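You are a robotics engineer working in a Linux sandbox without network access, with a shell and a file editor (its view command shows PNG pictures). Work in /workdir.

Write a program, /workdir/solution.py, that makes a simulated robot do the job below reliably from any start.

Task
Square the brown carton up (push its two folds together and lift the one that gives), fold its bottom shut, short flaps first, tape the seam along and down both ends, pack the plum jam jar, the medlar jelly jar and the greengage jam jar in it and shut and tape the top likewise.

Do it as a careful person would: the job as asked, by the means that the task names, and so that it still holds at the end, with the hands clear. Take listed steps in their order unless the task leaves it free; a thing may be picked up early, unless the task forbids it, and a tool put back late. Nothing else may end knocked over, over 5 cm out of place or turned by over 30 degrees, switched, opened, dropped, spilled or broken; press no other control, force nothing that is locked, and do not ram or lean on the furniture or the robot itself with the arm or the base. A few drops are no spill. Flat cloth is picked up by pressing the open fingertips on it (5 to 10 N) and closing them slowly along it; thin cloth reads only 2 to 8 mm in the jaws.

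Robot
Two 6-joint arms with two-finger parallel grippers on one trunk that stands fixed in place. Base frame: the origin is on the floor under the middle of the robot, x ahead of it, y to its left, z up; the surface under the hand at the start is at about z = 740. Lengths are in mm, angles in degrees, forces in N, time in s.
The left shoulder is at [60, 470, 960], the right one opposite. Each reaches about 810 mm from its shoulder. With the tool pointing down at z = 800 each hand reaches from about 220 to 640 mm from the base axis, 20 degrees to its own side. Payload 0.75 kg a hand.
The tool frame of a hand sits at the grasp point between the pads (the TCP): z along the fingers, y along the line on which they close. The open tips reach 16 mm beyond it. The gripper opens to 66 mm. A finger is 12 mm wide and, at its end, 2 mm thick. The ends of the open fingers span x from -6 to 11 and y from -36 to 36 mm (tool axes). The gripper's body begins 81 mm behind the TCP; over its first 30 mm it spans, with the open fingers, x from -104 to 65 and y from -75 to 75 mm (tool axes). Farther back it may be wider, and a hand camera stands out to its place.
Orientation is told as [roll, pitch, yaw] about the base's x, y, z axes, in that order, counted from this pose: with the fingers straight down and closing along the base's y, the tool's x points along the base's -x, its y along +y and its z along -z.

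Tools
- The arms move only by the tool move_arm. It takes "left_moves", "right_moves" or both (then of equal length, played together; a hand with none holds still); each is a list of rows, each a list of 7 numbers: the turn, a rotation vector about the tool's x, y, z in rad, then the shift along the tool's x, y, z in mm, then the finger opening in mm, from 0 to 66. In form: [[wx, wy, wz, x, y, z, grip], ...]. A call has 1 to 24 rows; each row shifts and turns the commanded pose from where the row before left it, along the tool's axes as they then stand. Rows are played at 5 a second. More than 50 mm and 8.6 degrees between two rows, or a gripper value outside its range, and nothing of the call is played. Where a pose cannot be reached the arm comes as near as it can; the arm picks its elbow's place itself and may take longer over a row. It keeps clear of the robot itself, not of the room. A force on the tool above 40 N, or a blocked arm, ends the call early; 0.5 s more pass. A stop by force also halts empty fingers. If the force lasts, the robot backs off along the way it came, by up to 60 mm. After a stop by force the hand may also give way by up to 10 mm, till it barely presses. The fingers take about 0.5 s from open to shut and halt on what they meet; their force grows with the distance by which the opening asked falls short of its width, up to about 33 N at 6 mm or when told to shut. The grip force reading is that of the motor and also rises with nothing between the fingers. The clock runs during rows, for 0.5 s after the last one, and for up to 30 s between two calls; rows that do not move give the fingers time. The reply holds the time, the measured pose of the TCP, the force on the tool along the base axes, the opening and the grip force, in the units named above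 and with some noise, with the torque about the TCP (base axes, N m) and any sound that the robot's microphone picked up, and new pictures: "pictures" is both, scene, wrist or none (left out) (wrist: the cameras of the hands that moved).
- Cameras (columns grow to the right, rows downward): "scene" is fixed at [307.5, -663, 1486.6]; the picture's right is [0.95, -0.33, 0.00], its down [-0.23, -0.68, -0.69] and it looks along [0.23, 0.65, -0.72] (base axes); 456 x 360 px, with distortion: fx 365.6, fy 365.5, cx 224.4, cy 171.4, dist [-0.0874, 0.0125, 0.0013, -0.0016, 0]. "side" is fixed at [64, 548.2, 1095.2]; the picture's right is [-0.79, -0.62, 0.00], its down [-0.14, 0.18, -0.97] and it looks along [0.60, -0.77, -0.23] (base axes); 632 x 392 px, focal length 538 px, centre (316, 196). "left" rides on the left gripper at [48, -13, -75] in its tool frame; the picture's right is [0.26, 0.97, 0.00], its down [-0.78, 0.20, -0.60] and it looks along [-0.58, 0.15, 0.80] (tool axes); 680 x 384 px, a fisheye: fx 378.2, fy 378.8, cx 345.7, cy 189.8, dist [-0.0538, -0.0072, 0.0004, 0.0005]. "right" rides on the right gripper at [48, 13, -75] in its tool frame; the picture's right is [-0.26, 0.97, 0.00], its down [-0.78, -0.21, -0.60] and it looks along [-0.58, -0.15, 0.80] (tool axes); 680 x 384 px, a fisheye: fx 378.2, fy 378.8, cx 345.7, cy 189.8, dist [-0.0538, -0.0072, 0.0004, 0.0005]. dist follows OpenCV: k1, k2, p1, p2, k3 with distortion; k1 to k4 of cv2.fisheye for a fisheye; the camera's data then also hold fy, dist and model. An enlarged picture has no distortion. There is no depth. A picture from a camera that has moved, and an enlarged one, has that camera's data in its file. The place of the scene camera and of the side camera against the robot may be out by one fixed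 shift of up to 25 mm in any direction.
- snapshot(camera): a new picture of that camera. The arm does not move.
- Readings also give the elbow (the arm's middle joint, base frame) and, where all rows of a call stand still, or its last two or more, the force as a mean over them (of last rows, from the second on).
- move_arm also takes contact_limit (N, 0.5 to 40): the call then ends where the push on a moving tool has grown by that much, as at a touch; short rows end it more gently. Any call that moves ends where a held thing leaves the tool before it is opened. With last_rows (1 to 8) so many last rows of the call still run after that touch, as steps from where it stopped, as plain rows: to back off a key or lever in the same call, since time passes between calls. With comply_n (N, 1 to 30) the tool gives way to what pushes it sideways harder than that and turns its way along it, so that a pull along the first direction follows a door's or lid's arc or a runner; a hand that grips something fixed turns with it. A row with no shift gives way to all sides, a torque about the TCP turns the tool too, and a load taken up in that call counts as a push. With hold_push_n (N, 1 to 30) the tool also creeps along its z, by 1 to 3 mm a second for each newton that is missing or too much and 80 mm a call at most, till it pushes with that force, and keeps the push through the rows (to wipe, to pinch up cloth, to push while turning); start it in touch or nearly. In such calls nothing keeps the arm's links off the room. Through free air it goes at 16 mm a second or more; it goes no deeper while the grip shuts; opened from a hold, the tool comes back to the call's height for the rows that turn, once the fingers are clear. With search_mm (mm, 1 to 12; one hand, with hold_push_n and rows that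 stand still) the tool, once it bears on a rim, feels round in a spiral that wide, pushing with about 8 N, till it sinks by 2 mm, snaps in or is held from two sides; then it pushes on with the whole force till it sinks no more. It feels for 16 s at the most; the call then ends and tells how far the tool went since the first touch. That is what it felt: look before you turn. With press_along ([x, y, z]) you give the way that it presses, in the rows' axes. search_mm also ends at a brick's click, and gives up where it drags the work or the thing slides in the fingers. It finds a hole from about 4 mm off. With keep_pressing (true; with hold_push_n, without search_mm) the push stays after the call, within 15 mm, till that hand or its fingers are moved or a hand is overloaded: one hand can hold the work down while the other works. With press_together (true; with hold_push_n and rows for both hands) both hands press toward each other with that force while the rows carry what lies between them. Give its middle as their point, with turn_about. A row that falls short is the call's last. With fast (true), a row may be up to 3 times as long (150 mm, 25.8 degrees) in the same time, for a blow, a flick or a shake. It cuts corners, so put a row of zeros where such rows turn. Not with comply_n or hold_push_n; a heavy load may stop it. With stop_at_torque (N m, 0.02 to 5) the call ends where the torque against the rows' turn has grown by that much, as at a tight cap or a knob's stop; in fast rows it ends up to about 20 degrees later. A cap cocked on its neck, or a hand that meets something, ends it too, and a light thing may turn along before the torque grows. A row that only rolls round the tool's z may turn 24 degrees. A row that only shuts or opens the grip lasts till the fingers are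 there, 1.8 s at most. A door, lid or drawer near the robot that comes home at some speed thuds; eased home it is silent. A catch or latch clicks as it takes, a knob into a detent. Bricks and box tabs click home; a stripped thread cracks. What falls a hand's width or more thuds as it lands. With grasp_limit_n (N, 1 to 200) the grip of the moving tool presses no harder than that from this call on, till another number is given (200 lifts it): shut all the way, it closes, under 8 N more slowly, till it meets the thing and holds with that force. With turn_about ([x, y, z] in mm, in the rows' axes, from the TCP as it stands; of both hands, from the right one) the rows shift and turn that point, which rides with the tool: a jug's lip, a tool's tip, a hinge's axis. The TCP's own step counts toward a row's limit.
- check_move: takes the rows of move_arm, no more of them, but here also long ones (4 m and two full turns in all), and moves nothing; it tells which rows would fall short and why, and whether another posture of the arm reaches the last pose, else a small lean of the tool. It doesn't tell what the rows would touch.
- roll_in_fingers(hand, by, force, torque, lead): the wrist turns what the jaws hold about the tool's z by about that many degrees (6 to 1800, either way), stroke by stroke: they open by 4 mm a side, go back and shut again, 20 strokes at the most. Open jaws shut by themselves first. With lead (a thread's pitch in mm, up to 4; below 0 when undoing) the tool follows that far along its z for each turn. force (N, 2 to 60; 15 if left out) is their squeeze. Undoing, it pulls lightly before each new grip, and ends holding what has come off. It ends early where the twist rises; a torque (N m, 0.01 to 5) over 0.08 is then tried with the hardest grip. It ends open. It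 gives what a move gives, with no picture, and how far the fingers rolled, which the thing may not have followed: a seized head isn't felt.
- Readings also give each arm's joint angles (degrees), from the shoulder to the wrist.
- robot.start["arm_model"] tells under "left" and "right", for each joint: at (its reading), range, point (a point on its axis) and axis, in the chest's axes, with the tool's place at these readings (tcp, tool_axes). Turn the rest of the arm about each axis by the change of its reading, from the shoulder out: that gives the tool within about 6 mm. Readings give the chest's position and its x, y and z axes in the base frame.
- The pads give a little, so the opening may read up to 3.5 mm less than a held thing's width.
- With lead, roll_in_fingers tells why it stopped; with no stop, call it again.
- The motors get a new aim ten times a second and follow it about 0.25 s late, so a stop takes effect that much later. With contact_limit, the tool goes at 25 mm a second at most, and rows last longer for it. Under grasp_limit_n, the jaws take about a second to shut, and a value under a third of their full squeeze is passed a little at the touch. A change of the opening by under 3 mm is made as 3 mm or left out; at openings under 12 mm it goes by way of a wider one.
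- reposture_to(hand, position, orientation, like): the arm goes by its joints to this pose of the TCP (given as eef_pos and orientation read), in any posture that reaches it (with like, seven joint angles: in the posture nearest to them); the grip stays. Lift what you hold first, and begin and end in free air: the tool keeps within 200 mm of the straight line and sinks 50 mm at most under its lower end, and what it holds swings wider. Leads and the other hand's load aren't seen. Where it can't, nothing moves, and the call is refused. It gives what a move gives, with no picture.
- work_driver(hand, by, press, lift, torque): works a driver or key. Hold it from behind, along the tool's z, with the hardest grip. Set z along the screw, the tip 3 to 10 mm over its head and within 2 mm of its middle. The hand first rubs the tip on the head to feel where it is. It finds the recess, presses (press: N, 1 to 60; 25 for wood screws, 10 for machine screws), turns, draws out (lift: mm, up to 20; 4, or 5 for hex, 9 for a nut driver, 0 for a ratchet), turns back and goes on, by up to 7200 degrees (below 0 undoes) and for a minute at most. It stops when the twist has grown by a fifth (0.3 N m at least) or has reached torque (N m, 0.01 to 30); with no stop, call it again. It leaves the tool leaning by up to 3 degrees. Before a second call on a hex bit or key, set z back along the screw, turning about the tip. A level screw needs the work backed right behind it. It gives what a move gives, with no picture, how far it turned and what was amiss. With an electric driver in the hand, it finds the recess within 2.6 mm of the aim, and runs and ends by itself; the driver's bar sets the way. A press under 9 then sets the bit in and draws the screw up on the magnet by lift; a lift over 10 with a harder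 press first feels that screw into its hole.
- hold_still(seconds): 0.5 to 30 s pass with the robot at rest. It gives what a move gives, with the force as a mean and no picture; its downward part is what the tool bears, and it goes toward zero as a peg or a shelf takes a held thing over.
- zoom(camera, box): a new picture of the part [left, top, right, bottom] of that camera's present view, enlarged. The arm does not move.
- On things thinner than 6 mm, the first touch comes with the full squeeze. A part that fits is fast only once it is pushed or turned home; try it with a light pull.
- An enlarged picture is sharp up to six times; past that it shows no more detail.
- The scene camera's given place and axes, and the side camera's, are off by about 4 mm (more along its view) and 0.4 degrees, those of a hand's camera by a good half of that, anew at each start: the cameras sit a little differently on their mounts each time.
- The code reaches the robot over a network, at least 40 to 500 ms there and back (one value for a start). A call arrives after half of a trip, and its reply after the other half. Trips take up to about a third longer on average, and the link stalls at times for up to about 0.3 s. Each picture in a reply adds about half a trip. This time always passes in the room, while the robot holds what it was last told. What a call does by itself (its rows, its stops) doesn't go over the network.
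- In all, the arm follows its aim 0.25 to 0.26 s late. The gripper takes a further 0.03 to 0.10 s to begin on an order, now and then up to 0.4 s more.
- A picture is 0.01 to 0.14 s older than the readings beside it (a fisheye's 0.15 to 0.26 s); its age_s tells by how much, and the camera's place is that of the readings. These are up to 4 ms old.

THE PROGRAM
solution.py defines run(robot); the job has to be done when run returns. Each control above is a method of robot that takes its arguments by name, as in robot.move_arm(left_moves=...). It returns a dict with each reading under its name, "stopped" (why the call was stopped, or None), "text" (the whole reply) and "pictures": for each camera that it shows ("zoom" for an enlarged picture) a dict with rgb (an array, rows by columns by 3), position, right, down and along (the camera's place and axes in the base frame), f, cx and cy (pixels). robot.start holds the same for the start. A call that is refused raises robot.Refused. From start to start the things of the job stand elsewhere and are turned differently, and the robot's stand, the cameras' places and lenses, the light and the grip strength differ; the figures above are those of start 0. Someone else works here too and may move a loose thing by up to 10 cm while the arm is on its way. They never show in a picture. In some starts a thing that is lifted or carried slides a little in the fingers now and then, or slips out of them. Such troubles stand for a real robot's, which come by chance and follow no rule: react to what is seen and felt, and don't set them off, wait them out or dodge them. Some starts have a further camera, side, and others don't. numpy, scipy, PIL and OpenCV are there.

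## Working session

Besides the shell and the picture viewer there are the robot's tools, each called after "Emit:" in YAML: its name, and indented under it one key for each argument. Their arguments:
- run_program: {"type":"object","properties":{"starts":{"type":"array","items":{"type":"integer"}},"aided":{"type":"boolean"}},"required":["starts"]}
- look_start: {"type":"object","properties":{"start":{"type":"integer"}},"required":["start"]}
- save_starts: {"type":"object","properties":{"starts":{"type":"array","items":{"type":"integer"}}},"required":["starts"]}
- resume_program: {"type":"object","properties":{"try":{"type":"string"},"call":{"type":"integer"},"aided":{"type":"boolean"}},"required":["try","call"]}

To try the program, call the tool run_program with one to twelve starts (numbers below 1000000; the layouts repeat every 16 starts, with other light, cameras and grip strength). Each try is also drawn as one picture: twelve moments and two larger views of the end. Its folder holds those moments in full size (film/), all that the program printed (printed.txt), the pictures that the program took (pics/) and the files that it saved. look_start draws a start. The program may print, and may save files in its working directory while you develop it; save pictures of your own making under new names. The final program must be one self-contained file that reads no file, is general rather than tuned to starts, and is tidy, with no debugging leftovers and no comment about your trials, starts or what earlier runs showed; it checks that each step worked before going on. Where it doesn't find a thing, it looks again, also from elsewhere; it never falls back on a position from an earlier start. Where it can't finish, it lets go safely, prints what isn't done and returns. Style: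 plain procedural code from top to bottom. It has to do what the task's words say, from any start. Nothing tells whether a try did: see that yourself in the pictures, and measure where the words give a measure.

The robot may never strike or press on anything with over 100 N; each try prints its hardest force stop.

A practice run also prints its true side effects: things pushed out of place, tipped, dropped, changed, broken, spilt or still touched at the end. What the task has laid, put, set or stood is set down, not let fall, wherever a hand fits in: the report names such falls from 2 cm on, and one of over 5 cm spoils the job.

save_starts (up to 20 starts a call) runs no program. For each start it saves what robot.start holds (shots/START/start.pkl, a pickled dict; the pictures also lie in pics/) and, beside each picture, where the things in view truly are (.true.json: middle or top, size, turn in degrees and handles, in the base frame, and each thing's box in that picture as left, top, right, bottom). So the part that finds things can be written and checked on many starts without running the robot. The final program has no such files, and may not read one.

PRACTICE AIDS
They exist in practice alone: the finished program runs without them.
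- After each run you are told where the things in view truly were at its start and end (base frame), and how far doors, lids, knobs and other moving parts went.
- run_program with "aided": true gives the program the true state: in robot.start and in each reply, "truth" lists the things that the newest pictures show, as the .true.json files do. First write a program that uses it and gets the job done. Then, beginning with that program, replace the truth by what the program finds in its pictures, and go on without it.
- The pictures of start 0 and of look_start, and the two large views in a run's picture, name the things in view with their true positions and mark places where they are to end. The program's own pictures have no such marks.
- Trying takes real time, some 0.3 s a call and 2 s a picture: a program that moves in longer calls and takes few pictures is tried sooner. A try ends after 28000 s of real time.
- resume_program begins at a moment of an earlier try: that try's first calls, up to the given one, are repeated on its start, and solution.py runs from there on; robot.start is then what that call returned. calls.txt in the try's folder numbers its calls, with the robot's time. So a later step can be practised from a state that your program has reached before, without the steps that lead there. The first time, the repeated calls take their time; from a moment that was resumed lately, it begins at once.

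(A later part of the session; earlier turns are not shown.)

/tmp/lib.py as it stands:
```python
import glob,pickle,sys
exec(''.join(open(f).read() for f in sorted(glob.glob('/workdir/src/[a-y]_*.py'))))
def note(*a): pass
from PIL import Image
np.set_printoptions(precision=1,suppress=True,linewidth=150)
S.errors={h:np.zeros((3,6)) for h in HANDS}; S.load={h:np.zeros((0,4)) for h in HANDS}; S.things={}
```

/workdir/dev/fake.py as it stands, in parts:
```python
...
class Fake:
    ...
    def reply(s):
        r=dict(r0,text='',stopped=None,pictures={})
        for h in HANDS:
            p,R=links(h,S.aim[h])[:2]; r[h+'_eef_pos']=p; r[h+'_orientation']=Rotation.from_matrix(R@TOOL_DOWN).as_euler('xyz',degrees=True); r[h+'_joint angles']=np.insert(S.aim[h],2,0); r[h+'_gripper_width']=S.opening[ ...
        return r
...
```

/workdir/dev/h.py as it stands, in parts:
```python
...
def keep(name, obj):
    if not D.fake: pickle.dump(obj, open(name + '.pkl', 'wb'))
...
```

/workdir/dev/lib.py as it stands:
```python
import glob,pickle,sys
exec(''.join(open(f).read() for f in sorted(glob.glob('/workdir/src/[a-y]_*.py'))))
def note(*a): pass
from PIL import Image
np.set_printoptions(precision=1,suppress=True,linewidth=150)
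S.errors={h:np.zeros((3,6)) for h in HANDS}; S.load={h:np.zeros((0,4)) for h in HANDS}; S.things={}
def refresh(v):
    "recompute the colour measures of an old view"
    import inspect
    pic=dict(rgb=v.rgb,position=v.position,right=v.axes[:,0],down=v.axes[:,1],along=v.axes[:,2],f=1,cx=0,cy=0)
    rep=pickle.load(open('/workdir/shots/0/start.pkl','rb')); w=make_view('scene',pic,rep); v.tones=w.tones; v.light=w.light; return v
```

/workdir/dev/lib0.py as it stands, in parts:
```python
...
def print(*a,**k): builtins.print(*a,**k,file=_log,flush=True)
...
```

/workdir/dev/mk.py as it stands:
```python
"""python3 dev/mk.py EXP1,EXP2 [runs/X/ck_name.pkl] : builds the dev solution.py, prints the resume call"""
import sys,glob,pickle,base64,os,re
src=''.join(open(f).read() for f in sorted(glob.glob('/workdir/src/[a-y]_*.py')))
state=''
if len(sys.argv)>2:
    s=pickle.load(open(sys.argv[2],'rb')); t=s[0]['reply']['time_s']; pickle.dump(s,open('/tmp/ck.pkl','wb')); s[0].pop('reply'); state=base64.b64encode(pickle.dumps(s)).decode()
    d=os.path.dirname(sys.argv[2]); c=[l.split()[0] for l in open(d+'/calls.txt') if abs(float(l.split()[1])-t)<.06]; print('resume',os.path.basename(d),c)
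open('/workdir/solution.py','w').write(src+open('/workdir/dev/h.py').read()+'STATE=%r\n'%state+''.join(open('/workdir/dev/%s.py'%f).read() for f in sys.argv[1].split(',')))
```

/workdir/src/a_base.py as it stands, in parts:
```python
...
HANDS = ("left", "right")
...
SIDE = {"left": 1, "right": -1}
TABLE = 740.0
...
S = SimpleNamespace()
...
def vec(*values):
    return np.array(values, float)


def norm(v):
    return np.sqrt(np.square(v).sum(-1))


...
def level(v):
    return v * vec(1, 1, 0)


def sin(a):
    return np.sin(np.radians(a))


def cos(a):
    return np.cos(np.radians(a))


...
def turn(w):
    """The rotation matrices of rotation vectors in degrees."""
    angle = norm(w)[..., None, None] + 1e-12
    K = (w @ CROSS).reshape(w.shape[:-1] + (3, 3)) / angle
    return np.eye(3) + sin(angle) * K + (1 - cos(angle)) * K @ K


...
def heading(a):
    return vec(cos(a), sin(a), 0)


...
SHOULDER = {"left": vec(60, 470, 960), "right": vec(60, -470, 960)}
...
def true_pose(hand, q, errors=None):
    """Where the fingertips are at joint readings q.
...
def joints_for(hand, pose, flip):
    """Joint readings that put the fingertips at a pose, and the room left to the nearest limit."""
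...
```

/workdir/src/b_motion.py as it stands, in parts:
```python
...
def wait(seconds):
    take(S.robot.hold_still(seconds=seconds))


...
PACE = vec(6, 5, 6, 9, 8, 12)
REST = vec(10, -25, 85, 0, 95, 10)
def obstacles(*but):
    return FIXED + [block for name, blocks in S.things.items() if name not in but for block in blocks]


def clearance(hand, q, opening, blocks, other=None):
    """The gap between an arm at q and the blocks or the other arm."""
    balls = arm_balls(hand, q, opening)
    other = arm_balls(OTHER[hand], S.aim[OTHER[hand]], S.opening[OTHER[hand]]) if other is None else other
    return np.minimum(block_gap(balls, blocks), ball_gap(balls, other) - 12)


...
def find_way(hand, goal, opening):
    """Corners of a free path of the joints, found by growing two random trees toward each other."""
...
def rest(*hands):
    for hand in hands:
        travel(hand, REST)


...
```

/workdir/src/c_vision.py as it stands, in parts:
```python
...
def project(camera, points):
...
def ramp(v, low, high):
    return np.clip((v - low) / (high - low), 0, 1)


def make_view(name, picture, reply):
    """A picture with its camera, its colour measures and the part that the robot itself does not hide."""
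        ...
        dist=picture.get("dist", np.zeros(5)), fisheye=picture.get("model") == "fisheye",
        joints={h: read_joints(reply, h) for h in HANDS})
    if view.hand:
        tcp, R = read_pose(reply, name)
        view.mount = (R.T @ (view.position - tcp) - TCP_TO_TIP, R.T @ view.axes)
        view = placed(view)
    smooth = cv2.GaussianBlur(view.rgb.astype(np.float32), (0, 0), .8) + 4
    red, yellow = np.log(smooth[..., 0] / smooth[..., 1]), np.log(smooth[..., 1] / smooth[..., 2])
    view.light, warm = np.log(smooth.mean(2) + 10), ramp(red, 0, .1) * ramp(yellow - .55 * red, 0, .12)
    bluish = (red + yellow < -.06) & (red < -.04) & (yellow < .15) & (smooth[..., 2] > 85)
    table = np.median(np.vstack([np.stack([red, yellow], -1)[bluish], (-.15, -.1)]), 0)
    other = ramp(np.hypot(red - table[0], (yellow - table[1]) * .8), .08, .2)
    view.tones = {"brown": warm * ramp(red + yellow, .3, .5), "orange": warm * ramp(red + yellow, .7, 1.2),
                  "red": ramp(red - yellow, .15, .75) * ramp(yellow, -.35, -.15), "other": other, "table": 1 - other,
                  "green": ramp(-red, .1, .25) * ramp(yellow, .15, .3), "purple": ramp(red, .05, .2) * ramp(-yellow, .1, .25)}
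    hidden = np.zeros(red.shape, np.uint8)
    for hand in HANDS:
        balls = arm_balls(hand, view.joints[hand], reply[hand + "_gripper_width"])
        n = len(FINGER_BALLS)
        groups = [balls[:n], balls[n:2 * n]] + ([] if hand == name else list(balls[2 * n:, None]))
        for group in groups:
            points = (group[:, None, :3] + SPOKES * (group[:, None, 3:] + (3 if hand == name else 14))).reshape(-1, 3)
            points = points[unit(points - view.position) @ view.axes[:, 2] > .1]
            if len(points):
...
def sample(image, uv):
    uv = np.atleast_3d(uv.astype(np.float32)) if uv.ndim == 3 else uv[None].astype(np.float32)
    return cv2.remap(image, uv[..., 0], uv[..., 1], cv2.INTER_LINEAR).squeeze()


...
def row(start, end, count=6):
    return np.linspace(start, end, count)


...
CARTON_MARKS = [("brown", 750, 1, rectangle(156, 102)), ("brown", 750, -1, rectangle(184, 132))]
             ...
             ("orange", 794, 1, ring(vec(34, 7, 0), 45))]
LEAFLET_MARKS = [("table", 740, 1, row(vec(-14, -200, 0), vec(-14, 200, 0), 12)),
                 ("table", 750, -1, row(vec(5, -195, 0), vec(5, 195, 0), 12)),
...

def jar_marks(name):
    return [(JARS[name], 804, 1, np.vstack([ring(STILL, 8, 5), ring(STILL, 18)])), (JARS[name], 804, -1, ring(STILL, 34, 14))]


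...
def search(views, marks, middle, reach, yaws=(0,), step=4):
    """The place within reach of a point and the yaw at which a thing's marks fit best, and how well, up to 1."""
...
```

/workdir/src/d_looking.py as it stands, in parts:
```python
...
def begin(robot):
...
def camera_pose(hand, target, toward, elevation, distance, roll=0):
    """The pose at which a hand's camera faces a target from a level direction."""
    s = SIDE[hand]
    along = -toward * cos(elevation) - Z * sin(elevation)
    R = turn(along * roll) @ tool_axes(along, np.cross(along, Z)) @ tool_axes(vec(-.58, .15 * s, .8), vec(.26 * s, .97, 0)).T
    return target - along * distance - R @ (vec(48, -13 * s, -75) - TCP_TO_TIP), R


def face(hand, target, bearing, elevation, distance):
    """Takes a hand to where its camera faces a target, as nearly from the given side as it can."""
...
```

```bash
cd /workdir; for f in /tmp/t30.py /tmp/t31.py /tmp/t29.py dev/e17.py dev/e4.py dev/e2.py dev/e8.py; do echo "## $f"; cat $f; done; ls runs | tail -70 | tr '\n' ' '; ls runs/034_start4 shots/0
```

```text
## /tmp/t30.py
exec(open('/workdir/dev/lib.py').read())
import time
for st in (4,6):
    S.errors={h:np.zeros((3,6)) for h in HANDS}; V=[];T={}
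    for f in sorted(glob.glob('/workdir/runs/034_start%d/[sc]_[lr]*.pkl'%st)):
        p,r,t=pickle.load(open(f,'rb')); V.append(make_view(f.split('/')[-1].split('_')[1],p,r)); T.update(t)
    t0=time.time(); c=search(V[-4:],CARTON_MARKS,vec(380,-130,0),220,range(-160,20,3),6); print(c,time.time()-t0)
    pl,n=calibrate(V[:16],vec(*c[0][:2],c[1])); print(pl,n,time.time()-t0); V=[placed(v) for v in V]
    for n in JARS: print(n,search(V,jar_marks(n),vec(430,170,0),330),T[n]['centre'])
    print(time.time()-t0,search(V,GUN_MARKS,vec(430,-480,0),260,range(0,360,4)),T['red tape gun']['centre'],T['red tape gun']['yaw'])
    print(time.time()-t0,search(V,LEAFLET_MARKS,vec(620,-150,0),230,range(-30,31,3),6),T['leaflet']['centre'],T['leaflet']['yaw'],time.time()-t0)
    line=np.arange(-750,750,3.); g=np.arange(100,1000,3.)[:,None,None]*X+line[:,None]*Y
    im=[(shows(V,t,g+Z*z)*127+128).astype(np.uint8)[::-1,::-1] for t,z in(('table',740),('orange',804),('green',804))]
    Image.fromarray(np.hstack(im)).save('/tmp/m%d.png'%st)
## /tmp/t31.py
exec(open('/workdir/dev/lib.py').read())
rows=[]
for st in (4,6):
    V=[]
    for f in sorted(glob.glob('/workdir/runs/034_start%d/s_[lr]*.pkl'%st)):
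        p,r,t=pickle.load(open(f,'rb')); V.append(make_view(f.split('/')[-1].split('_')[1],p,r))
    line=np.arange(-600,600,4.); g=np.arange(100,868,4.)[:,None,None]*X+line[:,None]*Y
    m=(shows(V,'brown',g+Z*750)*127+128).astype(np.uint8)[::-1,::-1]
    rows.append(np.hstack([np.dstack([m]*3)]+[(np.dstack([v.tones['brown'],v.clear*.4,v.tones['table']])*255).astype(np.uint8)[::2,::2] for v in V[::2]]))
Image.fromarray(np.vstack(rows)).save('/workdir/v/a.png')
for st in range(16):
    r=pickle.load(open('/workdir/shots/%d/start.pkl'%st,'rb')); o=[]
    for h in HANDS:
        sm=cv2.GaussianBlur(r['pictures'][h]['rgb'].astype(np.float32),(0,0),.8)+4; red,ye=np.log(sm[...,0]/sm[...,1]),np.log(sm[...,1]/sm[...,2])
        b=(red+ye<-.1)&(red<-.05)&(sm[...,2]>85); w=(sm.min(2)>215); c=(red>0)&(red+ye>.35)&(ye>red)&(sm[...,0]>130)
        o+=['%d:%.2f,%.2f'%(k.mean()*100,np.median(red[k]),np.median(ye[k])) if k.sum()>200 else '-' for k in(b,w,c)]
    print(st,*o)
## /tmp/t29.py
exec(open('/workdir/dev/lib.py').read())
D=pickle.load(open('/workdir/runs/055_start4/data.pkl','rb')); S.errors=D[0][3]; S.weight={};S.point={}
a=heading(-22); P=[(0,0),(-5,0),(-3,1.5),(-1.5,-4),(-1.5,-4),(0,0),(0,0),(0,0),(0,0),(-1.5,-3),(-1.5,-3),(-1.5,-3),(0,-1),(5,0),(5,-1),(5,-1),(3,0),(0,0)]
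for (pic,rep,tg,_),f in zip(D,P):
    take(rep); v=make_view('right',pic,rep); look=lambda h:v; S.push={'right':a*f[0]+Z*f[1]}; seat_gun(np.zeros(6)); sh=see_gun()
    p,R=where('right'); O,G=held_gun(S.seat,twist_of(R,S.push['right'])); O0=held_gun(np.zeros(6),twist_of(R,S.push['right']))[0]; tr=tg[0]-2*tg[1][:,2]
    print(f,S.seat,round(sh,2),'err',tg[1].T@(p+R@O-tr),'nominal',tg[1].T@(p+R@O0-tr))
## dev/e17.py
def run(robot):
    init(robot); LOG=[]; rng=np.random.default_rng(2); pickle.dump(S.r,open('start.pkl','wb'))
    def mv(qs,rate=4):
        q0={h:ikb(h,*S.cmd[h],1)[0] for h in qs}; n=int(max(np.abs(qs[h]-q0[h]).max() for h in qs)/rate)+1
        path([{h:fk(h,q0[h]+(qs[h]-q0[h])*(i+1)/n)+(66,) for h in qs} for i in range(n)],step=49,turn=8.4)
        for h in qs: LOG.append((h,q0[h],qs[h],pose(S.r,h),np.array(S.r[h+'_ft_force']),n))
    for k,(x,y,z,r,p) in enumerate([(300,130,1060,0,12),(330,330,1040,0,15)]):
        mv({h:ikb(h,A(x,-SG[h]*y,z),rpy(SG[h]*r,p,0),1)[0] for h in SH}); robot.hold_still(seconds=.5)
        for c in('left','right'): snap(c,'s_%s_%d'%(c,k))
    home={h:A(25,-15,80,0,95,25) for h in SH}; mv(home); snap('scene','s_scene')
    t=S.truth['brown carton']; C=A(*t['centre'][:2],750)+70*Rz(t['yaw'])[:,0]
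    for h in SH:
        cam,al_=CAM[h]; b=unit(np.cross(al_,[1,0,0])); T=np.column_stack([al_,b,np.cross(al_,b)]); Q=[]
        for az in range(0,360,30):
          for el in(45,60,80):
            for ro in range(0,360,30):
                d=-Rz(az)@Ry(-el)@A(1,0,0); b2=unit(np.cross(d,Z)); Rt=rot(d,ro)@np.column_stack([d,b2,np.cross(d,b2)])@T.T
                p=C-d*380-Rt@cam; q,m=ikb(h,p,Rt,1)
                if m<12 or q[4]<25 or abs(q[3])>110: continue
                Sp=spheres(h,q,66)
                if (Sp[:,2]-Sp[:,3]).min()>900 and Sp[:,0].max()<470 and Sp[:,0].min()>60 and (p-Rt[:,2]*0+Rt@cam)[0]>200 and (-SG[h]*Sp[:,1]).min()>-170: Q.append(q)
        Q=np.array(Q); w=A(2,2,2,1.5,1.5,.6); sel=[int(np.argmin(np.abs(Q-home[h]).sum(1)))]
        while len(sel)<8: sel.append(int(np.argmax(np.min([np.linalg.norm((Q-Q[i])*w,axis=1) for i in sel],0))))
        print(h,len(Q)); cur=home[h]
        for n in range(8):
            i=min(sel,key=lambda i:np.abs(Q[i]-cur).max()); sel.remove(i); cur=Q[i]; mv({h:cur},6); snap(h,'c_%s_%02d'%(h,n))
        mv({h:home[h]},6)
    if C[1]>-100:
      for i in range(16):
        while True:
            q=rng.uniform([0,-25,50,-100,25,-120],[35,40,130,100,110,120]); ok=True
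            for t in np.linspace(0,1,8):
                Sp=spheres('left',ikb('left',*S.cmd['left'],1)[0]*(1-t)+q*t,66); ok&=(Sp[:,2]-Sp[:,3]).min()>870 and Sp[:,1].min()>130 and Sp[:,0].max()<560 and Sp[:,0].min()>40
            if ok: break
        mv({h:q for h in SH})
        for s in(3,1): q=q+rng.uniform(-s,s,6); mv({h:q for h in SH})
        if i%4==0:
            note(robot.hold_still(seconds=2))
            for h in SH: LOG.append((h,q,q,pose(S.r,h),np.array(S.r[h+'_ft_force']),0))
      t0=S.r['time_s']; repost_=robot.reposture_to(hand='left',position=list(S.r['left_eef_pos']),orientation=list(S.r['left_orientation']),like=list(S.r['left_joint angles'])); print(repost_['time_s']-t0,repost_['text'][:400],S.r['left_eef_pos'])
    pickle.dump(LOG,open('servo.pkl','wb'))
## dev/e4.py
def run(robot):
    init(robot)
    C,R,al=state('s',('scene','side'))
    eL=unit(R[:,0]*A(1,1,0)); FR=C+R@(walls(al)['front'][0]+A(100,0,0)); FR[2]=743
    t=tippos('right'); v=t-FR; rad=np.hypot(v@eL,v[2]); b0=np.degrees(np.arctan2(v[2],v@eL)); off=v-eL*(v@eL)-Z*v[2]
    print(rad,b0)
    RR=S.cmd['right'][1]
    def arc(b,r): return FR+off+r*(eL*np.cos(np.radians(b))+Z*np.sin(np.radians(b)))
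    path([{'right':tip('right',arc(b0+b,rad-b*.3),RR)} for b in(5,10,15)],step=6); state('b15')
    go('left',S.cmd['left'][0]-30*eL+6*Z,step=5); state('l30')
    go('left',S.cmd['left'][0]-60*eL+120*Z,step=15); state('lfar')
    for b in (25,35,45):
        path([{'right':tip('right',arc(b0+c,rad-6),RR)} for c in(b-5,b)],step=6); state('b%d'%b)
    path([{'right':tip('right',arc(b0+c,rad-3),RR)} for c in range(40,-30,-5)],step=8); state('back')
    go('right',S.cmd['right'][0]+60*eL,step=8); state('rel')
## dev/e2.py
def run(robot):
    init(robot)
    drag_flat((340,-70),-90)
    FL,eL,eT,yaw=flat_truth(); CR=FL+200*eL
    def Rt(s,t): return frame(s*eL*np.sin(np.radians(t))-Z*np.cos(np.radians(t)),s*eT)
    RL=Rt(1,51); RR=Rt(-1,41)
    RL=RL@Rz(90) if ik('left',FL+20*Z,RL@Rz(90))[1]>ik('left',FL+20*Z,RL@Rz(-90))[1] else RL@Rz(-90)
    pl=FL-14*eL; pr=CR+168*eL
    path([{'left':tip('left',pl+120*Z,RL,0),'right':tip('right',pr+80*Z,RR,50)}])
    path([{'left':tip('left',pl+25*Z,RL),'right':tip('right',pr+25*Z,RR)}],step=10)
    down('left'); down('right'); go('left',S.cmd['left'][0]-3*Z); rep('left'); rep('right')
    go('right',S.cmd['right'][0]-55*eL-1*Z,step=4)
    path([{'right':(S.cmd['right'][0]-20*eL+20*Z,),'left':(S.cmd['left'][0]+6*eL,)}],step=4); o1('touch')
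    go('right',S.cmd['right'][0]+30*Z,step=3); o1('lift')
    pl=pose(S.r,'left'); FL=pl[0]+pl[1]@TIP; FL[2]=740; CR=FL+200*eL; print(FL)
    prev=15
    for a in (25,40,60,80,90,100):
        mv=[]
        for b in np.arange(prev+5,a+1,5):
            f=CR+140*(eL*np.cos(np.radians(b))+Z*np.sin(np.radians(b)))-(8+25*max(0,1-b/50))*eL+14*Z-14*Z*min(1,b/80)
            mv.append({'right':tip('right',f,RR)})
        path(mv,step=6); prev=a; o1('a%d'%a)
    go('right',S.cmd['right'][0]+40*eL,step=5); o1('rel')
    go('right',S.cmd['right'][0]+50*eL-15*Z,step=5); o1('rel')
    note(robot.hold_still(seconds=10)); o1('rel10')
## dev/e8.py
def run(robot):
    init(robot)
    C,R,al=state('s',('scene','side'))
    eL,eT=unit(R[:,0]*A(1,1,0)),unit(R[:,1]*A(1,1,0))
    go('left',A(300,330,1050)); go('right',S.cmd['right'][0]+120*Z)
    c=robot.start['pictures']['side'] if 'side' in robot.start.get('pictures',{}) else None
    for i,yaw in enumerate((0,90)):
        G=A(330,-170,1010); d=(G-c['position']); a=np.degrees(np.arctan2(d[1],d[0]))
        zt=unit(-Z+unit(d)*unit(d)[2]); Rg=frame(zt,Rz(a-90+yaw)[:,0])
        m,sg=branch('right',[(G,Rg)]); repost('right',G,Rg,sg,66 if yaw==0 else 10); go('right'); zoom_at('side',G+90*Z,170,'grip%d'%i)
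    P=C+101.75*eL-92*eT+5*Z; z=unit(eT*np.cos(np.radians(42))-Z*np.sin(np.radians(42)))
    best=[]; C1=A(370,-20,858)
    def way(a): return C+(C1-C)*a/90*A(1,1,0)+Z*(15+a*.5+35*np.sin(np.radians(2*a))),rot(-eL,a)
    for s in(-1,):
        R1=frame(z,s*eL); ps=[(P-120*z,R1),(P,R1)]+[(way(a)[0]+way(a)[1]@(P-C),way(a)[1]@R1) for a in range(0,91,10)]
        best.append(branch('right',ps)+(s,))
    print(best); m,sg,s=max(best); R1=frame(z,s*eL)
    repost('right',P-120*z+40*Z,R1,sg,30); go('right',P-60*z,step=15); rep('right'); snap('right','r0')
    go('right',P,step=10); go('right',g=0); go('right'); rep('right'); state('grip',('scene',))
    for a0 in(0,30,60):
        path([{'right':(way(a)[0]+way(a)[1]@(P-C),way(a)[1]@R1)} for a in range(a0,a0+31,5)],step=10); state('a%d'%(a0+30),('scene','side'))
    go('right',S.cmd['right'][0]+40*Z,step=10); state('air',('scene','side'))
    go('right',S.cmd['right'][0]-55*Z,step=5); state('down',('scene','side'))
    rep('right')
002_start12 003_start12 004_start12 005_start2 006_start2 007_start2 008_start2 009_start15 010_start15 011_start4 012_start4 013_start4 014_start4 015_start4 016_start4 017_start4 018_start4 019_start4 020_start4 021_start4 022_start4 023_start4 024_start4 025_start4 026_start4 027_start4 028_start4 029_start4 030_start4 031_start4 032_start4 033_start4 034_start4 034_start6 035_start4 036_start4 037_start4 038_start4 039_start4 040_start4 041_start4 042_start4 043_start4 044_start4 045_start4 046_start4 047_start4 048_start4 049_start4 050_start4 051_start4 052_start4 053_start4 054_start4 055_start4 056_start4 057_start4 058_start4 059_start4 060_start4 061_start4 062_start4 runs/034_start4:
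c_left_00.pkl
c_left_00.png
c_left_01.pkl
c_left_01.png
c_left_02.pkl
c_left_02.png
c_left_03.pkl
c_left_03.png
c_left_04.pkl
c_left_04.png
c_left_05.pkl
c_left_05.png
c_left_06.pkl
c_left_06.png
c_left_07.pkl
c_left_07.png
c_right_00.pkl
c_right_00.png
c_right_01.pkl
c_right_01.png
c_right_02.pkl
c_right_02.png
c_right_03.pkl
c_right_03.png
c_right_04.pkl
c_right_04.png
c_right_05.pkl
c_right_05.png
c_right_06.pkl
c_right_06.png
c_right_07.pkl
c_right_07.png
calls.txt
film
film.png
log.txt
pics
printed.txt
s_left_0.pkl
s_left_0.png
s_left_1.pkl
s_left_1.png
s_right_0.pkl
s_right_0.png
s_right_1.pkl
s_right_1.png
s_scene.pkl
s_scene.png
servo.pkl
solution.py
start.pkl

shots/0:
pics
start.pkl
```

```bash
cd /workdir; cat > /tmp/t32.py <<'E'
exec(open('/workdir/dev/lib.py').read())
import json
for st in range(16):
    r=pickle.load(open('/workdir/shots/%d/start.pkl'%st,'rb')); o=[]
    for h in HANDS:
        v=make_view(h,r['pictures'][h],r)
        T={t['name']:t for t in (lambda j:j if isinstance(j,list) else j.get('things',j))(json.load(open(glob.glob('/workdir/shots/%d/pics/*%s.true.json'%(st,h))[0])))}
        sm=cv2.GaussianBlur(v.rgb.astype(np.float32),(0,0),.8)+4; red,ye=np.log(sm[...,0]/sm[...,1]),np.log(sm[...,1]/sm[...,2])
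        b=(red+ye<-.02)&(red<-.02)&(sm[...,2]>85)&(ye<.15)
        s='tab %d%% %.2f,%.2f L%d'%(b.mean()*100,np.median(red[b]),np.median(ye[b]),np.median(sm[...,1][b])) if b.sum()>200 else '-'
        if 'brown carton' in T:
            t=T['brown carton']; c=vec(*t['centre'][:2],752)+70*heading(t['yaw']); P=c+np.array([(a,b_,0) for a in range(-130,131,20) for b_ in (-90,-70,70,90)])@turn(Z*t['yaw']).T
            uv=project(v,P); ok=sample(v.clear,uv)>.99
            if ok.sum()>5: s+=' box %.2f,%.2f R%d'%(np.median(sample(red,uv)[ok]),np.median(sample(ye,uv)[ok]),np.median(sample(sm[...,0],uv)[ok]))
        o.append('%-48s'%s)
    print(st,*o)
for st in (4,6):
  for f in sorted(glob.glob('/workdir/runs/034_start%d/[sc]_[lr]*.pkl'%st))[::2]:
        p,r,T=pickle.load(open(f,'rb')); v=make_view(f.split('/')[-1].split('_')[1],p,r)
        sm=cv2.GaussianBlur(v.rgb.astype(np.float32),(0,0),.8)+4; red,ye=np.log(sm[...,0]/sm[...,1]),np.log(sm[...,1]/sm[...,2])
        b=(red+ye<-.02)&(red<-.02)&(sm[...,2]>85)&(ye<.15)
        s='tab %d%% %.2f,%.2f L%d'%(b.mean()*100,np.median(red[b]),np.median(ye[b]),np.median(sm[...,1][b])) if b.sum()>200 else '-'
        if 'brown carton' in T:
            t=T['brown carton']; c=vec(*t['centre'][:2],752)+70*heading(t['yaw']); P=c+np.array([(a,b_,0) for a in range(-130,131,20) for b_ in (-90,-70,70,90)])@turn(Z*t['yaw']).T
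            uv=project(v,P); ok=sample(v.clear,uv)>.99
            if ok.sum()>5: s+=' box %.2f,%.2f R%d'%(np.median(sample(red,uv)[ok]),np.median(sample(ye,uv)[ok]),np.median(sample(sm[...,0],uv)[ok]))
        print(st,f[-14:],s)
E
python3 /tmp/t32.py; python3 dev/mont.py 4 .5 runs/034_start4/s_[lr]*.png runs/034_start6/s_[lr]*.png; cat dev/mont.py
```

```text
0 tab 41% -0.12,-0.05 L190                         tab 34% -0.12,-0.07 L206 box 0.11,0.26 R225     
1 tab 39% -0.10,-0.04 L172                         tab 29% -0.10,-0.02 L179 box 0.15,0.38 R204     
2 tab 21% -0.04,0.01 L178 box 0.21,0.41 R210       tab 30% -0.08,-0.04 L175 box 0.13,0.34 R200     
3 tab 42% -0.10,-0.04 L196 box 0.08,0.27 R222      tab 34% -0.08,-0.02 L195 box 0.10,0.30 R217     
4 tab 51% -0.11,-0.08 L200 box 0.12,0.27 R225      tab 35% -0.12,-0.06 L199 box 0.07,0.25 R216     
5 tab 45% -0.10,-0.03 L198 box 0.09,0.30 R212      tab 29% -0.06,-0.00 L198 box 0.12,0.33 R228     
6 tab 37% -0.07,-0.00 L147 box 0.18,0.40 R189      tab 27% -0.07,-0.04 L161 box 0.23,0.41 R199     
7 tab 40% -0.12,-0.04 L168                         tab 32% -0.12,-0.05 L187                        
8 tab 51% -0.08,-0.02 L177                         tab 49% -0.10,-0.06 L210                        
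9 tab 40% -0.09,-0.06 L182 box 0.15,0.30 R220      tab 33% -0.11,-0.07 L196 box 0.13,0.29 R215     
10 tab 42% -0.11,-0.06 L188                         tab 30% -0.09,-0.05 L195 box 0.13,0.29 R228     
11 tab 40% -0.09,-0.02 L188                         tab 30% -0.06,-0.01 L215                        
12 tab 46% -0.07,-0.04 L215                         tab 30% -0.06,-0.03 L202 box 0.13,0.30 R226     
13 tab 45% -0.16,-0.07 L164 box 0.11,0.29 R187      tab 50% -0.18,-0.09 L183 box 0.11,0.30 R190     
14 tab 32% -0.05,-0.02 L187 box 0.20,0.38 R230      tab 24% -0.03,-0.01 L176 box 0.22,0.40 R220     
15 tab 44% -0.11,-0.01 L186                         tab 3% -0.05,-0.00 L245 box 0.00,0.23 R258      
4 /c_left_00.pkl tab 36% -0.10,-0.06 L209 box 0.10,0.24 R245
4 /c_left_02.pkl tab 32% -0.11,-0.07 L201 box 0.09,0.23 R230
4 /c_left_04.pkl tab 29% -0.12,-0.07 L175 box 0.13,0.29 R202
4 /c_left_06.pkl tab 33% -0.12,-0.07 L186 box 0.16,0.34 R205
4 c_right_00.pkl tab 45% -0.12,-0.06 L199 box 0.07,0.25 R226
4 c_right_02.pkl tab 39% -0.13,-0.02 L168 box 0.10,0.29 R203
4 c_right_04.pkl tab 37% -0.15,-0.07 L191 box 0.11,0.30 R205
4 c_right_06.pkl tab 40% -0.15,-0.06 L179 box 0.12,0.32 R198
4 4/s_left_0.pkl tab 44% -0.11,-0.07 L212 box 0.11,0.27 R232
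4 /s_right_0.pkl tab 44% -0.12,-0.06 L190 box 0.07,0.24 R205
6 /c_left_00.pkl tab 19% -0.06,-0.01 L190 box 0.33,0.52 R138
6 /c_left_02.pkl tab 12% -0.07,-0.01 L147 box 0.30,0.51 R138
6 /c_left_04.pkl tab 14% -0.07,-0.00 L136 box 0.25,0.46 R86
6 /c_left_06.pkl tab 18% -0.07,-0.01 L158 box 0.32,0.47 R93
6 c_right_00.pkl tab 17% -0.07,-0.05 L166 box 0.22,0.40 R190
6 c_right_02.pkl tab 12% -0.06,-0.04 L168 box 0.23,0.41 R151
6 c_right_04.pkl tab 25% -0.07,-0.04 L134 box 0.27,0.46 R108
6 c_right_06.pkl tab 16% -0.07,-0.04 L165 box 0.37,0.50 R108
6 6/s_left_0.pkl tab 41% -0.07,-0.00 L179 box 0.17,0.39 R228
6 /s_right_0.pkl tab 26% -0.07,-0.04 L159 box 0.23,0.40 R195
import sys,glob
from PIL import Image, ImageDraw
# usage: mont.py cols scale files...
cols=int(sys.argv[1]); sc=float(sys.argv[2]); fs=sys.argv[3:]
ims=[Image.open(f).convert('RGB') for f in fs]
ims=[i.resize((int(i.width*sc),int(i.height*sc)),Image.LANCZOS) for i in ims]
w=max(i.width for i in ims); h=max(i.height for i in ims)
M=Image.new('RGB',(w*cols,h*((len(ims)+cols-1)//cols)))
for k,i in enumerate(ims):
    d=ImageDraw.Draw(i); t=fs[k].split('/')[-1][:-4]; d.rectangle([0,0,6*len(t)+4,12],fill='black'); d.text((2,0),t,fill='yellow'); M.paste(i,((k%cols)*w,(k//cols)*h))
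M.save('/workdir/v/a.png')
```

View /workdir/v/a.png

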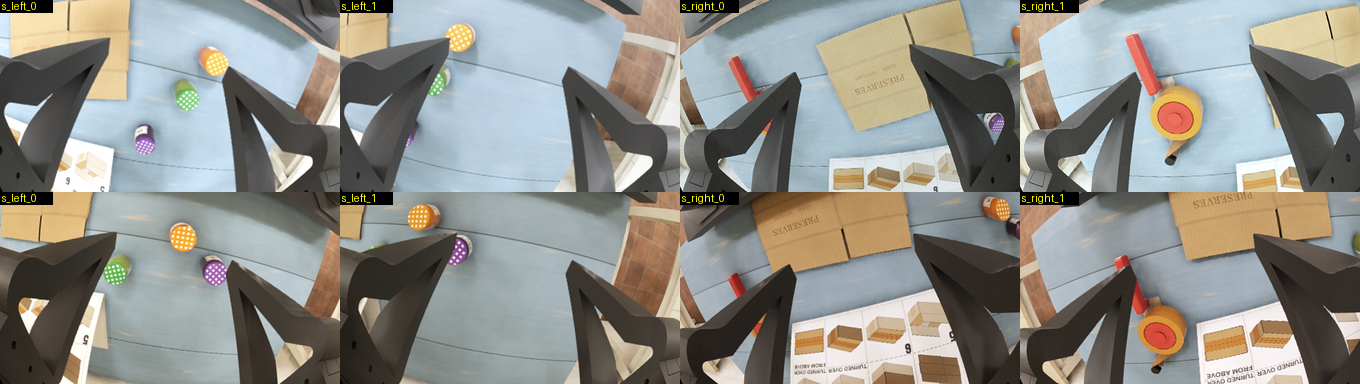

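```bash
cd /workdir; grep -n "def drag_flat" -A32 dev/lib0.py; cat dev/x1.py; cat dev/xb.py; cat > /tmp/t33.py <<'E'
import json,glob,numpy as np,pickle
for st in range(16):
    T={}
    for f in glob.glob('/workdir/shots/%d/pics/*.true.json'%st):
        j=json.load(open(f)); T.update({t['name']:t for t in (j if isinstance(j,list) else j.get('things',j))})
    r=pickle.load(open('/workdir/shots/%d/start.pkl'%st,'rb'))
    c=T['brown carton']; y=np.radians(c['yaw']); o=['%2d box(%d,%d,%d)'%(st,c['centre'][0]+70*np.cos(y),c['centre'][1]+70*np.sin(y),c['yaw'])]
    for n,k in(('red tape gun','gun'),('leaflet','lf')):
        t=T.get(n); o.append('%s(%d,%d,%d)'%(k,t['centre'][0]-(96 if k=='lf' else 0),t['centre'][1],t['yaw']) if t else k+'-')
    o+=['(%d,%d)'%tuple(T[n]['centre'][:2]) for n in T if 'jar' in n and 'lid' not in n]
    print(*o,'side' in r['pictures'],[n for n in T if not any(w in n for w in('carton','jar','gun','leaflet'))])
E
python3 /tmp/t33.py
```

```text
174:def drag_flat(mid,yaw1):
175-    FL,eL,eT,yaw=flat_truth(); R=frame(-Z,-eT); p=FL+240*eL
176-    go('right',*tip('right',p+60*Z,R,66)); go('right',*tip('right',p+30*Z,R),step=10); down('right',752); go('right',S.cmd['right'][0]-4*Z)
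177-    go('right',A(*(A(*mid,0)+70*Rz(yaw1)[:,0])[:2],S.cmd['right'][0][2])-A(1,1,0)*(Rz(yaw1-yaw)@R@TIP),Rz(yaw1-yaw)@R,step=8,turn=2)
178-    go('right',S.cmd['right'][0]+50*Z)
179-from scipy.optimize import least_squares
180-def walls(al):
181-    """name -> (inner face centre, along, outward, half length, hinge height) in carton frame"""
182-    d=A(np.cos(np.radians(al)),0,np.sin(np.radians(al))); n=A(d[2],0,-d[0]); X=A(1,0,0)
183-    return {'front':(-70*d,X,-Z,100,48),'back':(70*d,X,Z,100,48),'left':(-100*X,d,-n,70,44.5),'right':(100*X,d,n,70,44.5)}
184-def parts(al,fl):
185-    out={}; Y=A(0,1,0)
186-    for k,(c,a,n,hl,hh) in walls(al).items():
187-        m=c+1.75*n; out['brown carton' if k=='front' else 'brown carton %s wall'%k]=(m,a*hl,Y*hh,n,None)
188-        for e,s in(('top',1),('bottom',-1)):
189-            t=np.radians(fl.get((k,e),0)); d=s*Y*np.cos(t)-n*np.sin(t); pv=m+s*hh*Y
190-            out['brown carton %s %s flap'%(k,e)]=(pv+35.3*d,a*(hl-5),d*35.3,n*np.cos(t)+s*Y*np.sin(t),pv)
191-    return out
192-def fit_truth(T):
193-    al=getattr(S,'al',2); fl=getattr(S,'fl',{})
194-    for n,t in T.items():
195-        w=n.split()
196-        if n.endswith('wall'): al=180-t['now'] if 'back' in n else t['now']
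197-        if n.endswith('flap'): fl[(w[2],w[3])]=t['now']
198-    P=parts(al,fl); a=[];b=[]
199-    for n,t in T.items():
200-        if n in P:
201-            a.append(P[n][0]); b.append(t['centre'])
202-            if P[n][4] is not None: a.append(P[n][4]); b.append(t['pivot'])
203-    if 'brown carton inside' in T:
204-        d=walls(al)['front'][0]; a.append(d+A(0,-42,70)); b.append(T['brown carton inside']['top'])
205-    a=np.array(a); b=np.array(b); R=Rot.align_vectors(b-b.mean(0),a-a.mean(0))[0].as_matrix()
206-    S.al=al; S.fl=fl; S.C=b.mean(0)-R@a.mean(0); S.R=R
def experiment():
    S.errors={'left':np.array([.4,-.4,-.1,-1.8,2.5,2.7,.1,-.8,-1,0,0,0,-.9,4.5,-.1,0,0,-.1]).reshape(3,6),'right':np.array([.8,-.3,0,-3,2.1,-2.6,-.1,.8,-1.3,0,0,.1,1.7,-.5,-1.9,0,.1,0]).reshape(3,6)}
    S.things={'leaflet':[(vec(720,-150,872),np.eye(3),vec(96,215,133))],'gun':[(vec(439,-441,769),turn(Z*10),vec(154,63,29))]}
    b=truth('s',('scene','side')) or carton(vec(380,-20,859),turn(X*-90),90,{('left',-1):79,('right',-1):79})
    note({k:v['centre'] for k,v in D.T.items() if 'carton' not in k or 'leaf' in k})
    put_carton(b)
    for h in HANDS:
        face(h,b.middle+Z*40,SIDE[h]*100,55,330); note(h,S.aim[h],S.joints[h]-S.aim[h],lag(h)); settle(h); note(lag(h))
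    V=[look(h) for h in HANDS]; keep('V',(V,b))
    b,sh=fit_carton(V,b,8,{k:5 for k in b.flaps if k[1]<0}); note(sh,*show(b)); put_carton(b)
    checkpoint('yawed')
def up_end(): return 1 if S.box.axes[2,1]>0 else -1
def seam():
    a=unit(level(S.box.axes[:,0])); return a*np.sign(a@heading(-20))
def wall_toward(d): return max(WALLS,key=lambda w:wall_frame(S.box,w)[2]@d)
def crease(d): return hinge(S.box,wall_toward(d),up_end())
def set_flap(d,a): S.box.flaps[wall_toward(d),up_end()]=a; put_carton(S.box)
def survey(doubt,fl):
    b=S.box
    for h in HANDS: face(h,b.middle+Z*40,SIDE[h]*100,55,330)
    V=[look(h) for h in HANDS]
    b,sh=fit_carton(V,b,doubt,{(w,up_end()):fl for w in WALLS}); note(sh,*show(b)); put_carton(b)
 0 box(501,-188,-86) gun- lf- (435,91) (532,63) (642,91) True []
 1 box(385,-229,-85) gun- lf- (295,57) (396,198) (448,3) True []
 2 box(443,-134,-78) gun- lf(657,-96,-97) (284,167) (421,375) (491,258) True []
 3 box(455,-250,-90) gun- lf- (611,124) (398,19) (532,57) True []
 4 box(408,-64,-79) gun- lf- (576,185) (343,278) (433,246) True []
 5 box(355,-250,-90) gun- lf- (555,-36) (570,92) (350,116) True []
 6 box(265,-225,-92) gun- lf(514,-202,-86) (379,238) (323,158) (417,37) True []Traceback (most recent call last):
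  File "/tmp/t33.py", line 7, in <module>
    c=T['brown carton']; y=np.radians(c['yaw']); o=['%2d box(%d,%d,%d)'%(st,c['centre'][0]+70*np.cos(y),c['centre'][1]+70*np.sin(y),c['yaw'])]
      ~^^^^^^^^^^^^^^^^
KeyError: 'brown carton'
```

```bash
cd /workdir; df -h . | tail -1; python3 - <<'E'
import re
s=open('src/c_vision.py').read()
a=s.index('    view.light, warm = np.log'); b=s.index('    hidden = np.zeros(red.shape')
s=s[:a]+'''    view.light = np.log(smooth.mean(2) + 10)
    bluish = (red + yellow < -.03) & (red < -.02) & (yellow < .12) & (smooth[..., 2] > 85)
    table = np.median(np.vstack([np.stack([red, yellow, view.light], -1)[bluish], (-.1, -.04, 5.3)]), 0)
    red, yellow = red - table[0], yellow - table[1]
    warm, other = ramp(red, 0, .1) * ramp(yellow - .55 * red, 0, .12), ramp(np.hypot(red, .8 * yellow), .07, .18)
    view.tones = {"brown": warm * ramp(red + yellow, .27, .47), "orange": warm * ramp(red + yellow, .8, 1.3),
                  "red": ramp(red - yellow, .2, .8) * ramp(yellow, -.3, -.1), "other": other,
                  "white": ramp(red + yellow + view.light - table[2], .05, .3) * ramp(-red - yellow, -.4, -.28),
                  "green": ramp(-red, .02, .15) * ramp(yellow, .18, .34), "purple": ramp(red, .12, .28) * ramp(-yellow, .05, .2)}
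'''+s[b:]
a=s.index('LEAFLET_MARKS = '); b=s.index('def jar_marks')
s=s[:a]+'''LEAFLET_MARKS = [("white", 740, -1, row(vec(-12, -200, 0), vec(-12, 200, 0), 20)),
                 ("white", 750, 1, row(vec(5, -200, 0), vec(5, 200, 0), 20)),
                 ("white", 770, 1, np.array([(15, v, 0) for v in (-203, 203)])),
                 ("white", 770, -1, np.array([(15, v, 0) for v in (-222, 222)]))]


'''+s[b:]
open('src/c_vision.py','w').write(s)
E
cat > src/d_start.py <<'E'


# ---------------------------------------------------------------- finding the things

# Till they are found, low things may lie anywhere, and the leaflet may stand anywhere at the back.
UNSEEN = [(vec(500, 0, TABLE), np.eye(3), vec(500, 900, 75)), (vec(760, -150, TABLE), np.eye(3), vec(250, 500, 270))]
OVERVIEW = {"left": ((430, 0), (430, 300)), "right": ((430, -170), (430, -480))}


def varied_postures(hand, target, count):
    """Joint angles, as unlike one another as can be, at which a hand's camera faces a target."""
    q, room = map(np.array, zip(*[joints_for(hand, camera_pose(hand, target, heading(bearing), elevation, 380, roll), 1)
                                  for bearing in range(0, 360, 30) for elevation in (45, 60, 80) for roll in range(0, 360, 30)]))
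    q = q[(room > 12) & (q[:, 4] > 25) & (np.abs(q[:, 3]) < 110)]
    q = q[clearance(hand, q, 66, obstacles()) > 35]
    chosen = [q[norm(q - S.aim[hand]).argmin()]]
    while len(chosen) < count:
        chosen.append(q[norm((q[:, None] - chosen) * vec(2, 2, 2, 1.5, 1.5, .6)).min(1).argmax()])
    for k in range(1, count):
        chosen[k:] = sorted(chosen[k:], key=lambda c: np.abs((c - chosen[k - 1]) / PACE).max())
    return chosen


def overview(bearing):
    views = []
    for hand in HANDS:
        for x, y in OVERVIEW[hand]:
            face(hand, vec(x, y, TABLE), 180 - SIDE[hand] * bearing, 72, 420)
            views.append(look(hand))
        rest(hand)
    return views


def calibration_views(target):
    views = []
    for hand in HANDS:
        for q in varied_postures(hand, target, 8):
            travel(hand, q, 66)
            views.append(look(hand))
        rest(hand)
    return views
E
cat > dev/z1.py <<'E'
RAW=[]
def look(name):
    wait(.5); r=S.robot.snapshot(camera=name); RAW.append((name,r['pictures'][name],{k:v for k,v in S.reply.items() if k not in('pictures','truth')},r.get('truth')))
    return make_view(name,r['pictures'][name],S.reply)
def experiment():
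    t0=time.time(); S.things['unseen']=UNSEEN
    try:
        V=overview(0); c=search(V,CARTON_MARKS,vec(380,-130,0),240,range(-160,20,3),6); note(c,time.time()-t0,S.reply['time_s'])
        V+=calibration_views(c[0]+Z*750); note(time.time()-t0,S.reply['time_s'])
    finally: keep('raw',RAW)
E
python3 dev/mk.py z1; cat > /tmp/t34.py <<'E'
exec(open('/workdir/dev/lib.py').read())
r=pickle.load(open('/workdir/shots/0/start.pkl','rb')); begin(SimpleNamespace(start=r)); S.things['unseen']=UNSEEN
print(true_pose('left',REST)[0])
def travel(h,q,o=None):
    c=find_way(h,q,66); S.aim[h]=q; print(h,q,true_pose(h,q)[0],len(c))
def look(h): return 0
overview(0)
for t in((501,-188),(265,-225),(400,0)):
    print(t); calibration_views(vec(*t,750))
E
time python3 /tmp/t34.py
```

```text
/dev/vda        252G  2.9G   79G   4% /
[ 332.1  421.6 1210.6]
left [53.6 20.4 69.  21.6 67.6 89.4] [ 322.5  -13.8 1040.3] 2
left [ 19.8  -4.9 100.1  21.3  92.8  31.6] [ 317.1  292.8 1038.5] 2
left [ 10. -25.  85.   0.  95.  10.] [ 332.1  421.6 1210.6] 2
right [37.8  7.1 85.5 22.7 88.5 49.2] [ 317.1 -162.8 1038.5] 2
right [-21.8 -11.8 109.9  27.9  96.2  17.8] [ 322.5 -466.2 1040.3] 2
right [ 10. -25.  85.   0.  95.  10.] [ 332.1 -421.6 1210.6] 2
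(501, -188)
left [60.  31.9 72.3 23.8 42.5 49.5] [317.6 -98.  940.4] 2
left [ 67.4  30.   84.  -64.6  47.7 -43.1] [417.3  -9.7 948.1] 2
left [ 67.4  30.   84.  -64.6  47.7 -43.1] [417.3  -9.7 948.1] 2
left [ 67.4  30.   84.  -64.6  47.7 -43.1] [417.3  -9.7 948.1] 2
left [ 67.4  30.   84.  -64.6  47.7 -43.1] [417.3  -9.7 948.1] 2
left [ 67.4  30.   84.  -64.6  47.7 -43.1] [417.3  -9.7 948.1] 2
left [ 67.4  30.   84.  -64.6  47.7 -43.1] [417.3  -9.7 948.1] 2
left [  66.1   26.8   98.4 -102.2   37.7  -32.4] [417.7 -16.2 953.8] 2
left [ 10. -25.  85.   0.  95.  10.] [ 332.1  421.6 1210.6] 3
right [25.   6.2 95.8 17.  82.9  2.6] [ 365.4 -258.   983.9] 2
right [-15.6  13.4 129.7  80.1  83.    1.2] [ 399.1 -345.6  956.9] 3
right [ 20.9 -16.8 142.4 103.6  26.5  30.6] [ 385.9 -243.5  998.3] 2
right [ 49.3  27.9  63.5  -3.   71.3 120.2] [431.  -52.4 983.9] 2
right [ 65.7   8.1 109.6 -40.6  38.1 155.4] [331.4 -74.1 940.4] 2
right [ 77.8  20.3 109.8 -60.7  92.  -19.4] [ 310.6 -201.8  953.8] 2
right [ 59.9  -8.3 134.1 -94.8  35.7 -94.7] [ 373.5 -178.5  998.3] 2
right [  61.3   25.9   76.4  -46.6   63.5 -157.3] [445.2 -58.  990.8] 2
right [ 10. -25.  85.   0.  95.  10.] [ 332.1 -421.6 1210.6] 2
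(265, -225)
left [73.9 24.4 79.1 15.8 61.7 16.3] [154.9 -48.6 936.5] 2
left [ 68.2  15.7 107.4  76.3  31.9   7.8] [151.5 -61.8 946.2] 2
left [ 48.3  29.1  94.4 101.   36.2  87.2] [372.2 -67.  953.8] 2
left [ 57.8  28.   78.5  49.   27.2 137. ] [ 342.5 -118.3  996.2] 2
left [ 96.4  30.6  82.9 -59.9  71.4 -29.4] [181.3 -46.7 948.1] 2
left [ 76.5  15.3 108.2 -79.   27.3 -37.9] [281.7 -28.8 948.1] 2
left [  97.4   26.7   98.6 -107.1   32.7 -112.3] [  91.1 -142.   952.2] 2
left [  63.7   29.1   71.1    0.3   33.5 -151.1] [ 348.6 -113.6  992.1] 2
left [ 10. -25.  85.   0.  95.  10.] [ 332.1  421.6 1210.6] 2
right [ 32.3  -4.3 105.9  23.  101.8  14.6] [ 224.2 -268.1 1022.9] 2
right [  79.1   26.    76.3  -42.    97.  -124. ] [281.7 -84.5 990.8] 2
right [134.4   7.5 139.5 -61.7  94.  -65.3] [  77.6 -215.5  956.9] 4
right [  60.9  -42.4  141.2  -27.4   41.6 -148.2] [ 254.5 -257.7 1027.2] 2
right [  -1.2  -37.9  146.4   14.7   54.6 -135.8] [ 274.5 -431.9  937.4] 2
right [-44.1  -0.  150.9  61.4  92.4  32.2] [ 272.2 -411.5  957.8] 2
right [ 52.8 -43.3 141.6   2.8  36.  154.6] [ 230.1 -234.2 1027. ] 2
right [ 85.8  17.2  90.2 -21.8  73.5 160.4] [167.3 -41.4 936.5] 2
right [ 10. -25.  85.   0.  95.  10.] [ 332.1 -421.6 1210.6] 2
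(400, 0)
left [38.5 15.7 86.6 32.4 83.1  9.6] [314.3 120.9 986.7] 2
left [ 59.7  -0.9 115.1 -21.5  55.6 -27.5] [304.8 183.9 937.4] 2
left [77.7 26.2 74.1 -8.2 78.3 64.4] [191.1   1.3 935.4] 2
left [ 80.4   9.6 107.6 -30.9  30.5 135.2] [196.2 -13.8 940.4] 2
left [ 46.1  10.9  92.1  24.3  35.5 138.3] [ 407.2   33.5 1027.2] 2
left [ 36.3  -2.8 127.9  91.9  38.3  34.5] [328.1 105.7 998.3] 2
left [ 66.3  29.9  59.5 -37.8  86.1 -94.1] [ 390.9   49.1 1024.8] 2
left [  92.9   17.5  114.3  -94.    53.4 -108.4] [207.9 -15.1 952.2] 2
left [ 10. -25.  85.   0.  95.  10.] [ 332.1  421.6 1210.6] 2
right [38.5 15.7 86.6 32.4 83.1  9.6] [ 314.3 -120.9  986.7] 2
right [ 59.7  -0.9 115.1 -21.5  55.6 -27.5] [ 304.8 -183.9  937.4] 2
right [77.7 26.2 74.1 -8.2 78.3 64.4] [191.1  -1.3 935.4] 2
right [ 80.4   9.6 107.6 -30.9  30.5 135.2] [196.2  13.8 940.4] 2
right [ 46.1  10.9  92.1  24.3  35.5 138.3] [ 407.2  -33.5 1027.2] 2
right [ 36.3  -2.8 127.9  91.9  38.3  34.5] [ 328.1 -105.7  998.3] 2
right [ 66.3  29.9  59.5 -37.8  86.1 -94.1] [ 390.9  -49.1 1024.8] 2
right [  92.9   17.5  114.3  -94.    53.4 -108.4] [207.9  15.1 952.2] 2
right [ 10. -25.  85.   0.  95.  10.] [ 332.1 -421.6 1210.6] 2
real	0m1.803s
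user	0m1.805s
sys	0m0.098s
```

```bash
cd /workdir; python3 - <<'E'
s=open('src/d_start.py').read()
s=s.replace('''    q, room = map(np.array, zip(*[joints_for(hand, camera_pose(hand, target, heading(bearing), elevation, 380, roll), 1)
''','''    distance = max(380, norm(level(target - SHOULDER[hand])) - 260)
    q, room = map(np.array, zip(*[joints_for(hand, camera_pose(hand, target, heading(bearing), elevation, distance, roll), 1)
''')
s=s.replace("def calibration_views(target):","def calibration_views(target, count):").replace("varied_postures(hand, target, 8)","varied_postures(hand, target, count)")
open('src/d_start.py','w').write(s)
E
sed -i 's/calibration_views(c\[0\]+Z\*750)/calibration_views(c[0]+Z*750,6)/' dev/z1.py; sed -i 's/calibration_views(vec(\*t,750))/calibration_views(vec(*t,750),6)/; s/((501,-188),(265,-225),(400,0))/((501,-188),(455,-250))/' /tmp/t34.py; python3 /tmp/t34.py | grep -v right | tail -16; python3 dev/mk.py z1
```

```text
(501, -188)
left [45.8 17.9 68.5 19.6 86.6 -6. ] [ 337.1   81.5 1044. ] 2
left [ 34.8   4.4 109.   80.3  54.4  19.9] [ 338.1   63.9 1059.8] 2
left [ 64.7  15.7  72.4   5.4  35.2 127.8] [ 312.3  -96.5 1126.8] 2
left [30.3 32.8 50.6 60.9 65.7 94.6] [ 499.7   13.  1131.5] 2
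left [  66.    16.4   71.4  -45.9   54.3 -105. ] [ 409.3   -1.6 1127.9] 2
left [  83.6    7.6  111.  -109.8   37.3  -93.4] [ 240.8  -48.7 1064.5] 2
left [ 10. -25.  85.   0.  95.  10.] [ 332.1  421.6 1210.6] 2
(455, -250)
left [55.  17.9 64.5 18.2 87.4  3.9] [ 280.8   37.4 1064.6] 2
left [ 31.   11.3 101.5  99.   41.   74.6] [ 462.2   64.6 1086. ] 2
left [ 43.3  21.5  62.8  39.3  41.2 137.1] [ 462.2  -33.1 1156. ] 2
left [ 80.6   9.2  90.4  -7.3  25.3 115. ] [ 164.1 -101.3 1074.4] 2
left [  74.4   23.8   55.1  -46.6   66.4 -105.7] [ 356.   -51.  1153.1] 2
left [  93.3   14.5   96.8  -95.3   44.3 -107.1] [ 177.  -100.4 1085. ] 2
left [ 10. -25.  85.   0.  95.  10.] [ 332.1  421.6 1210.6] 2
```

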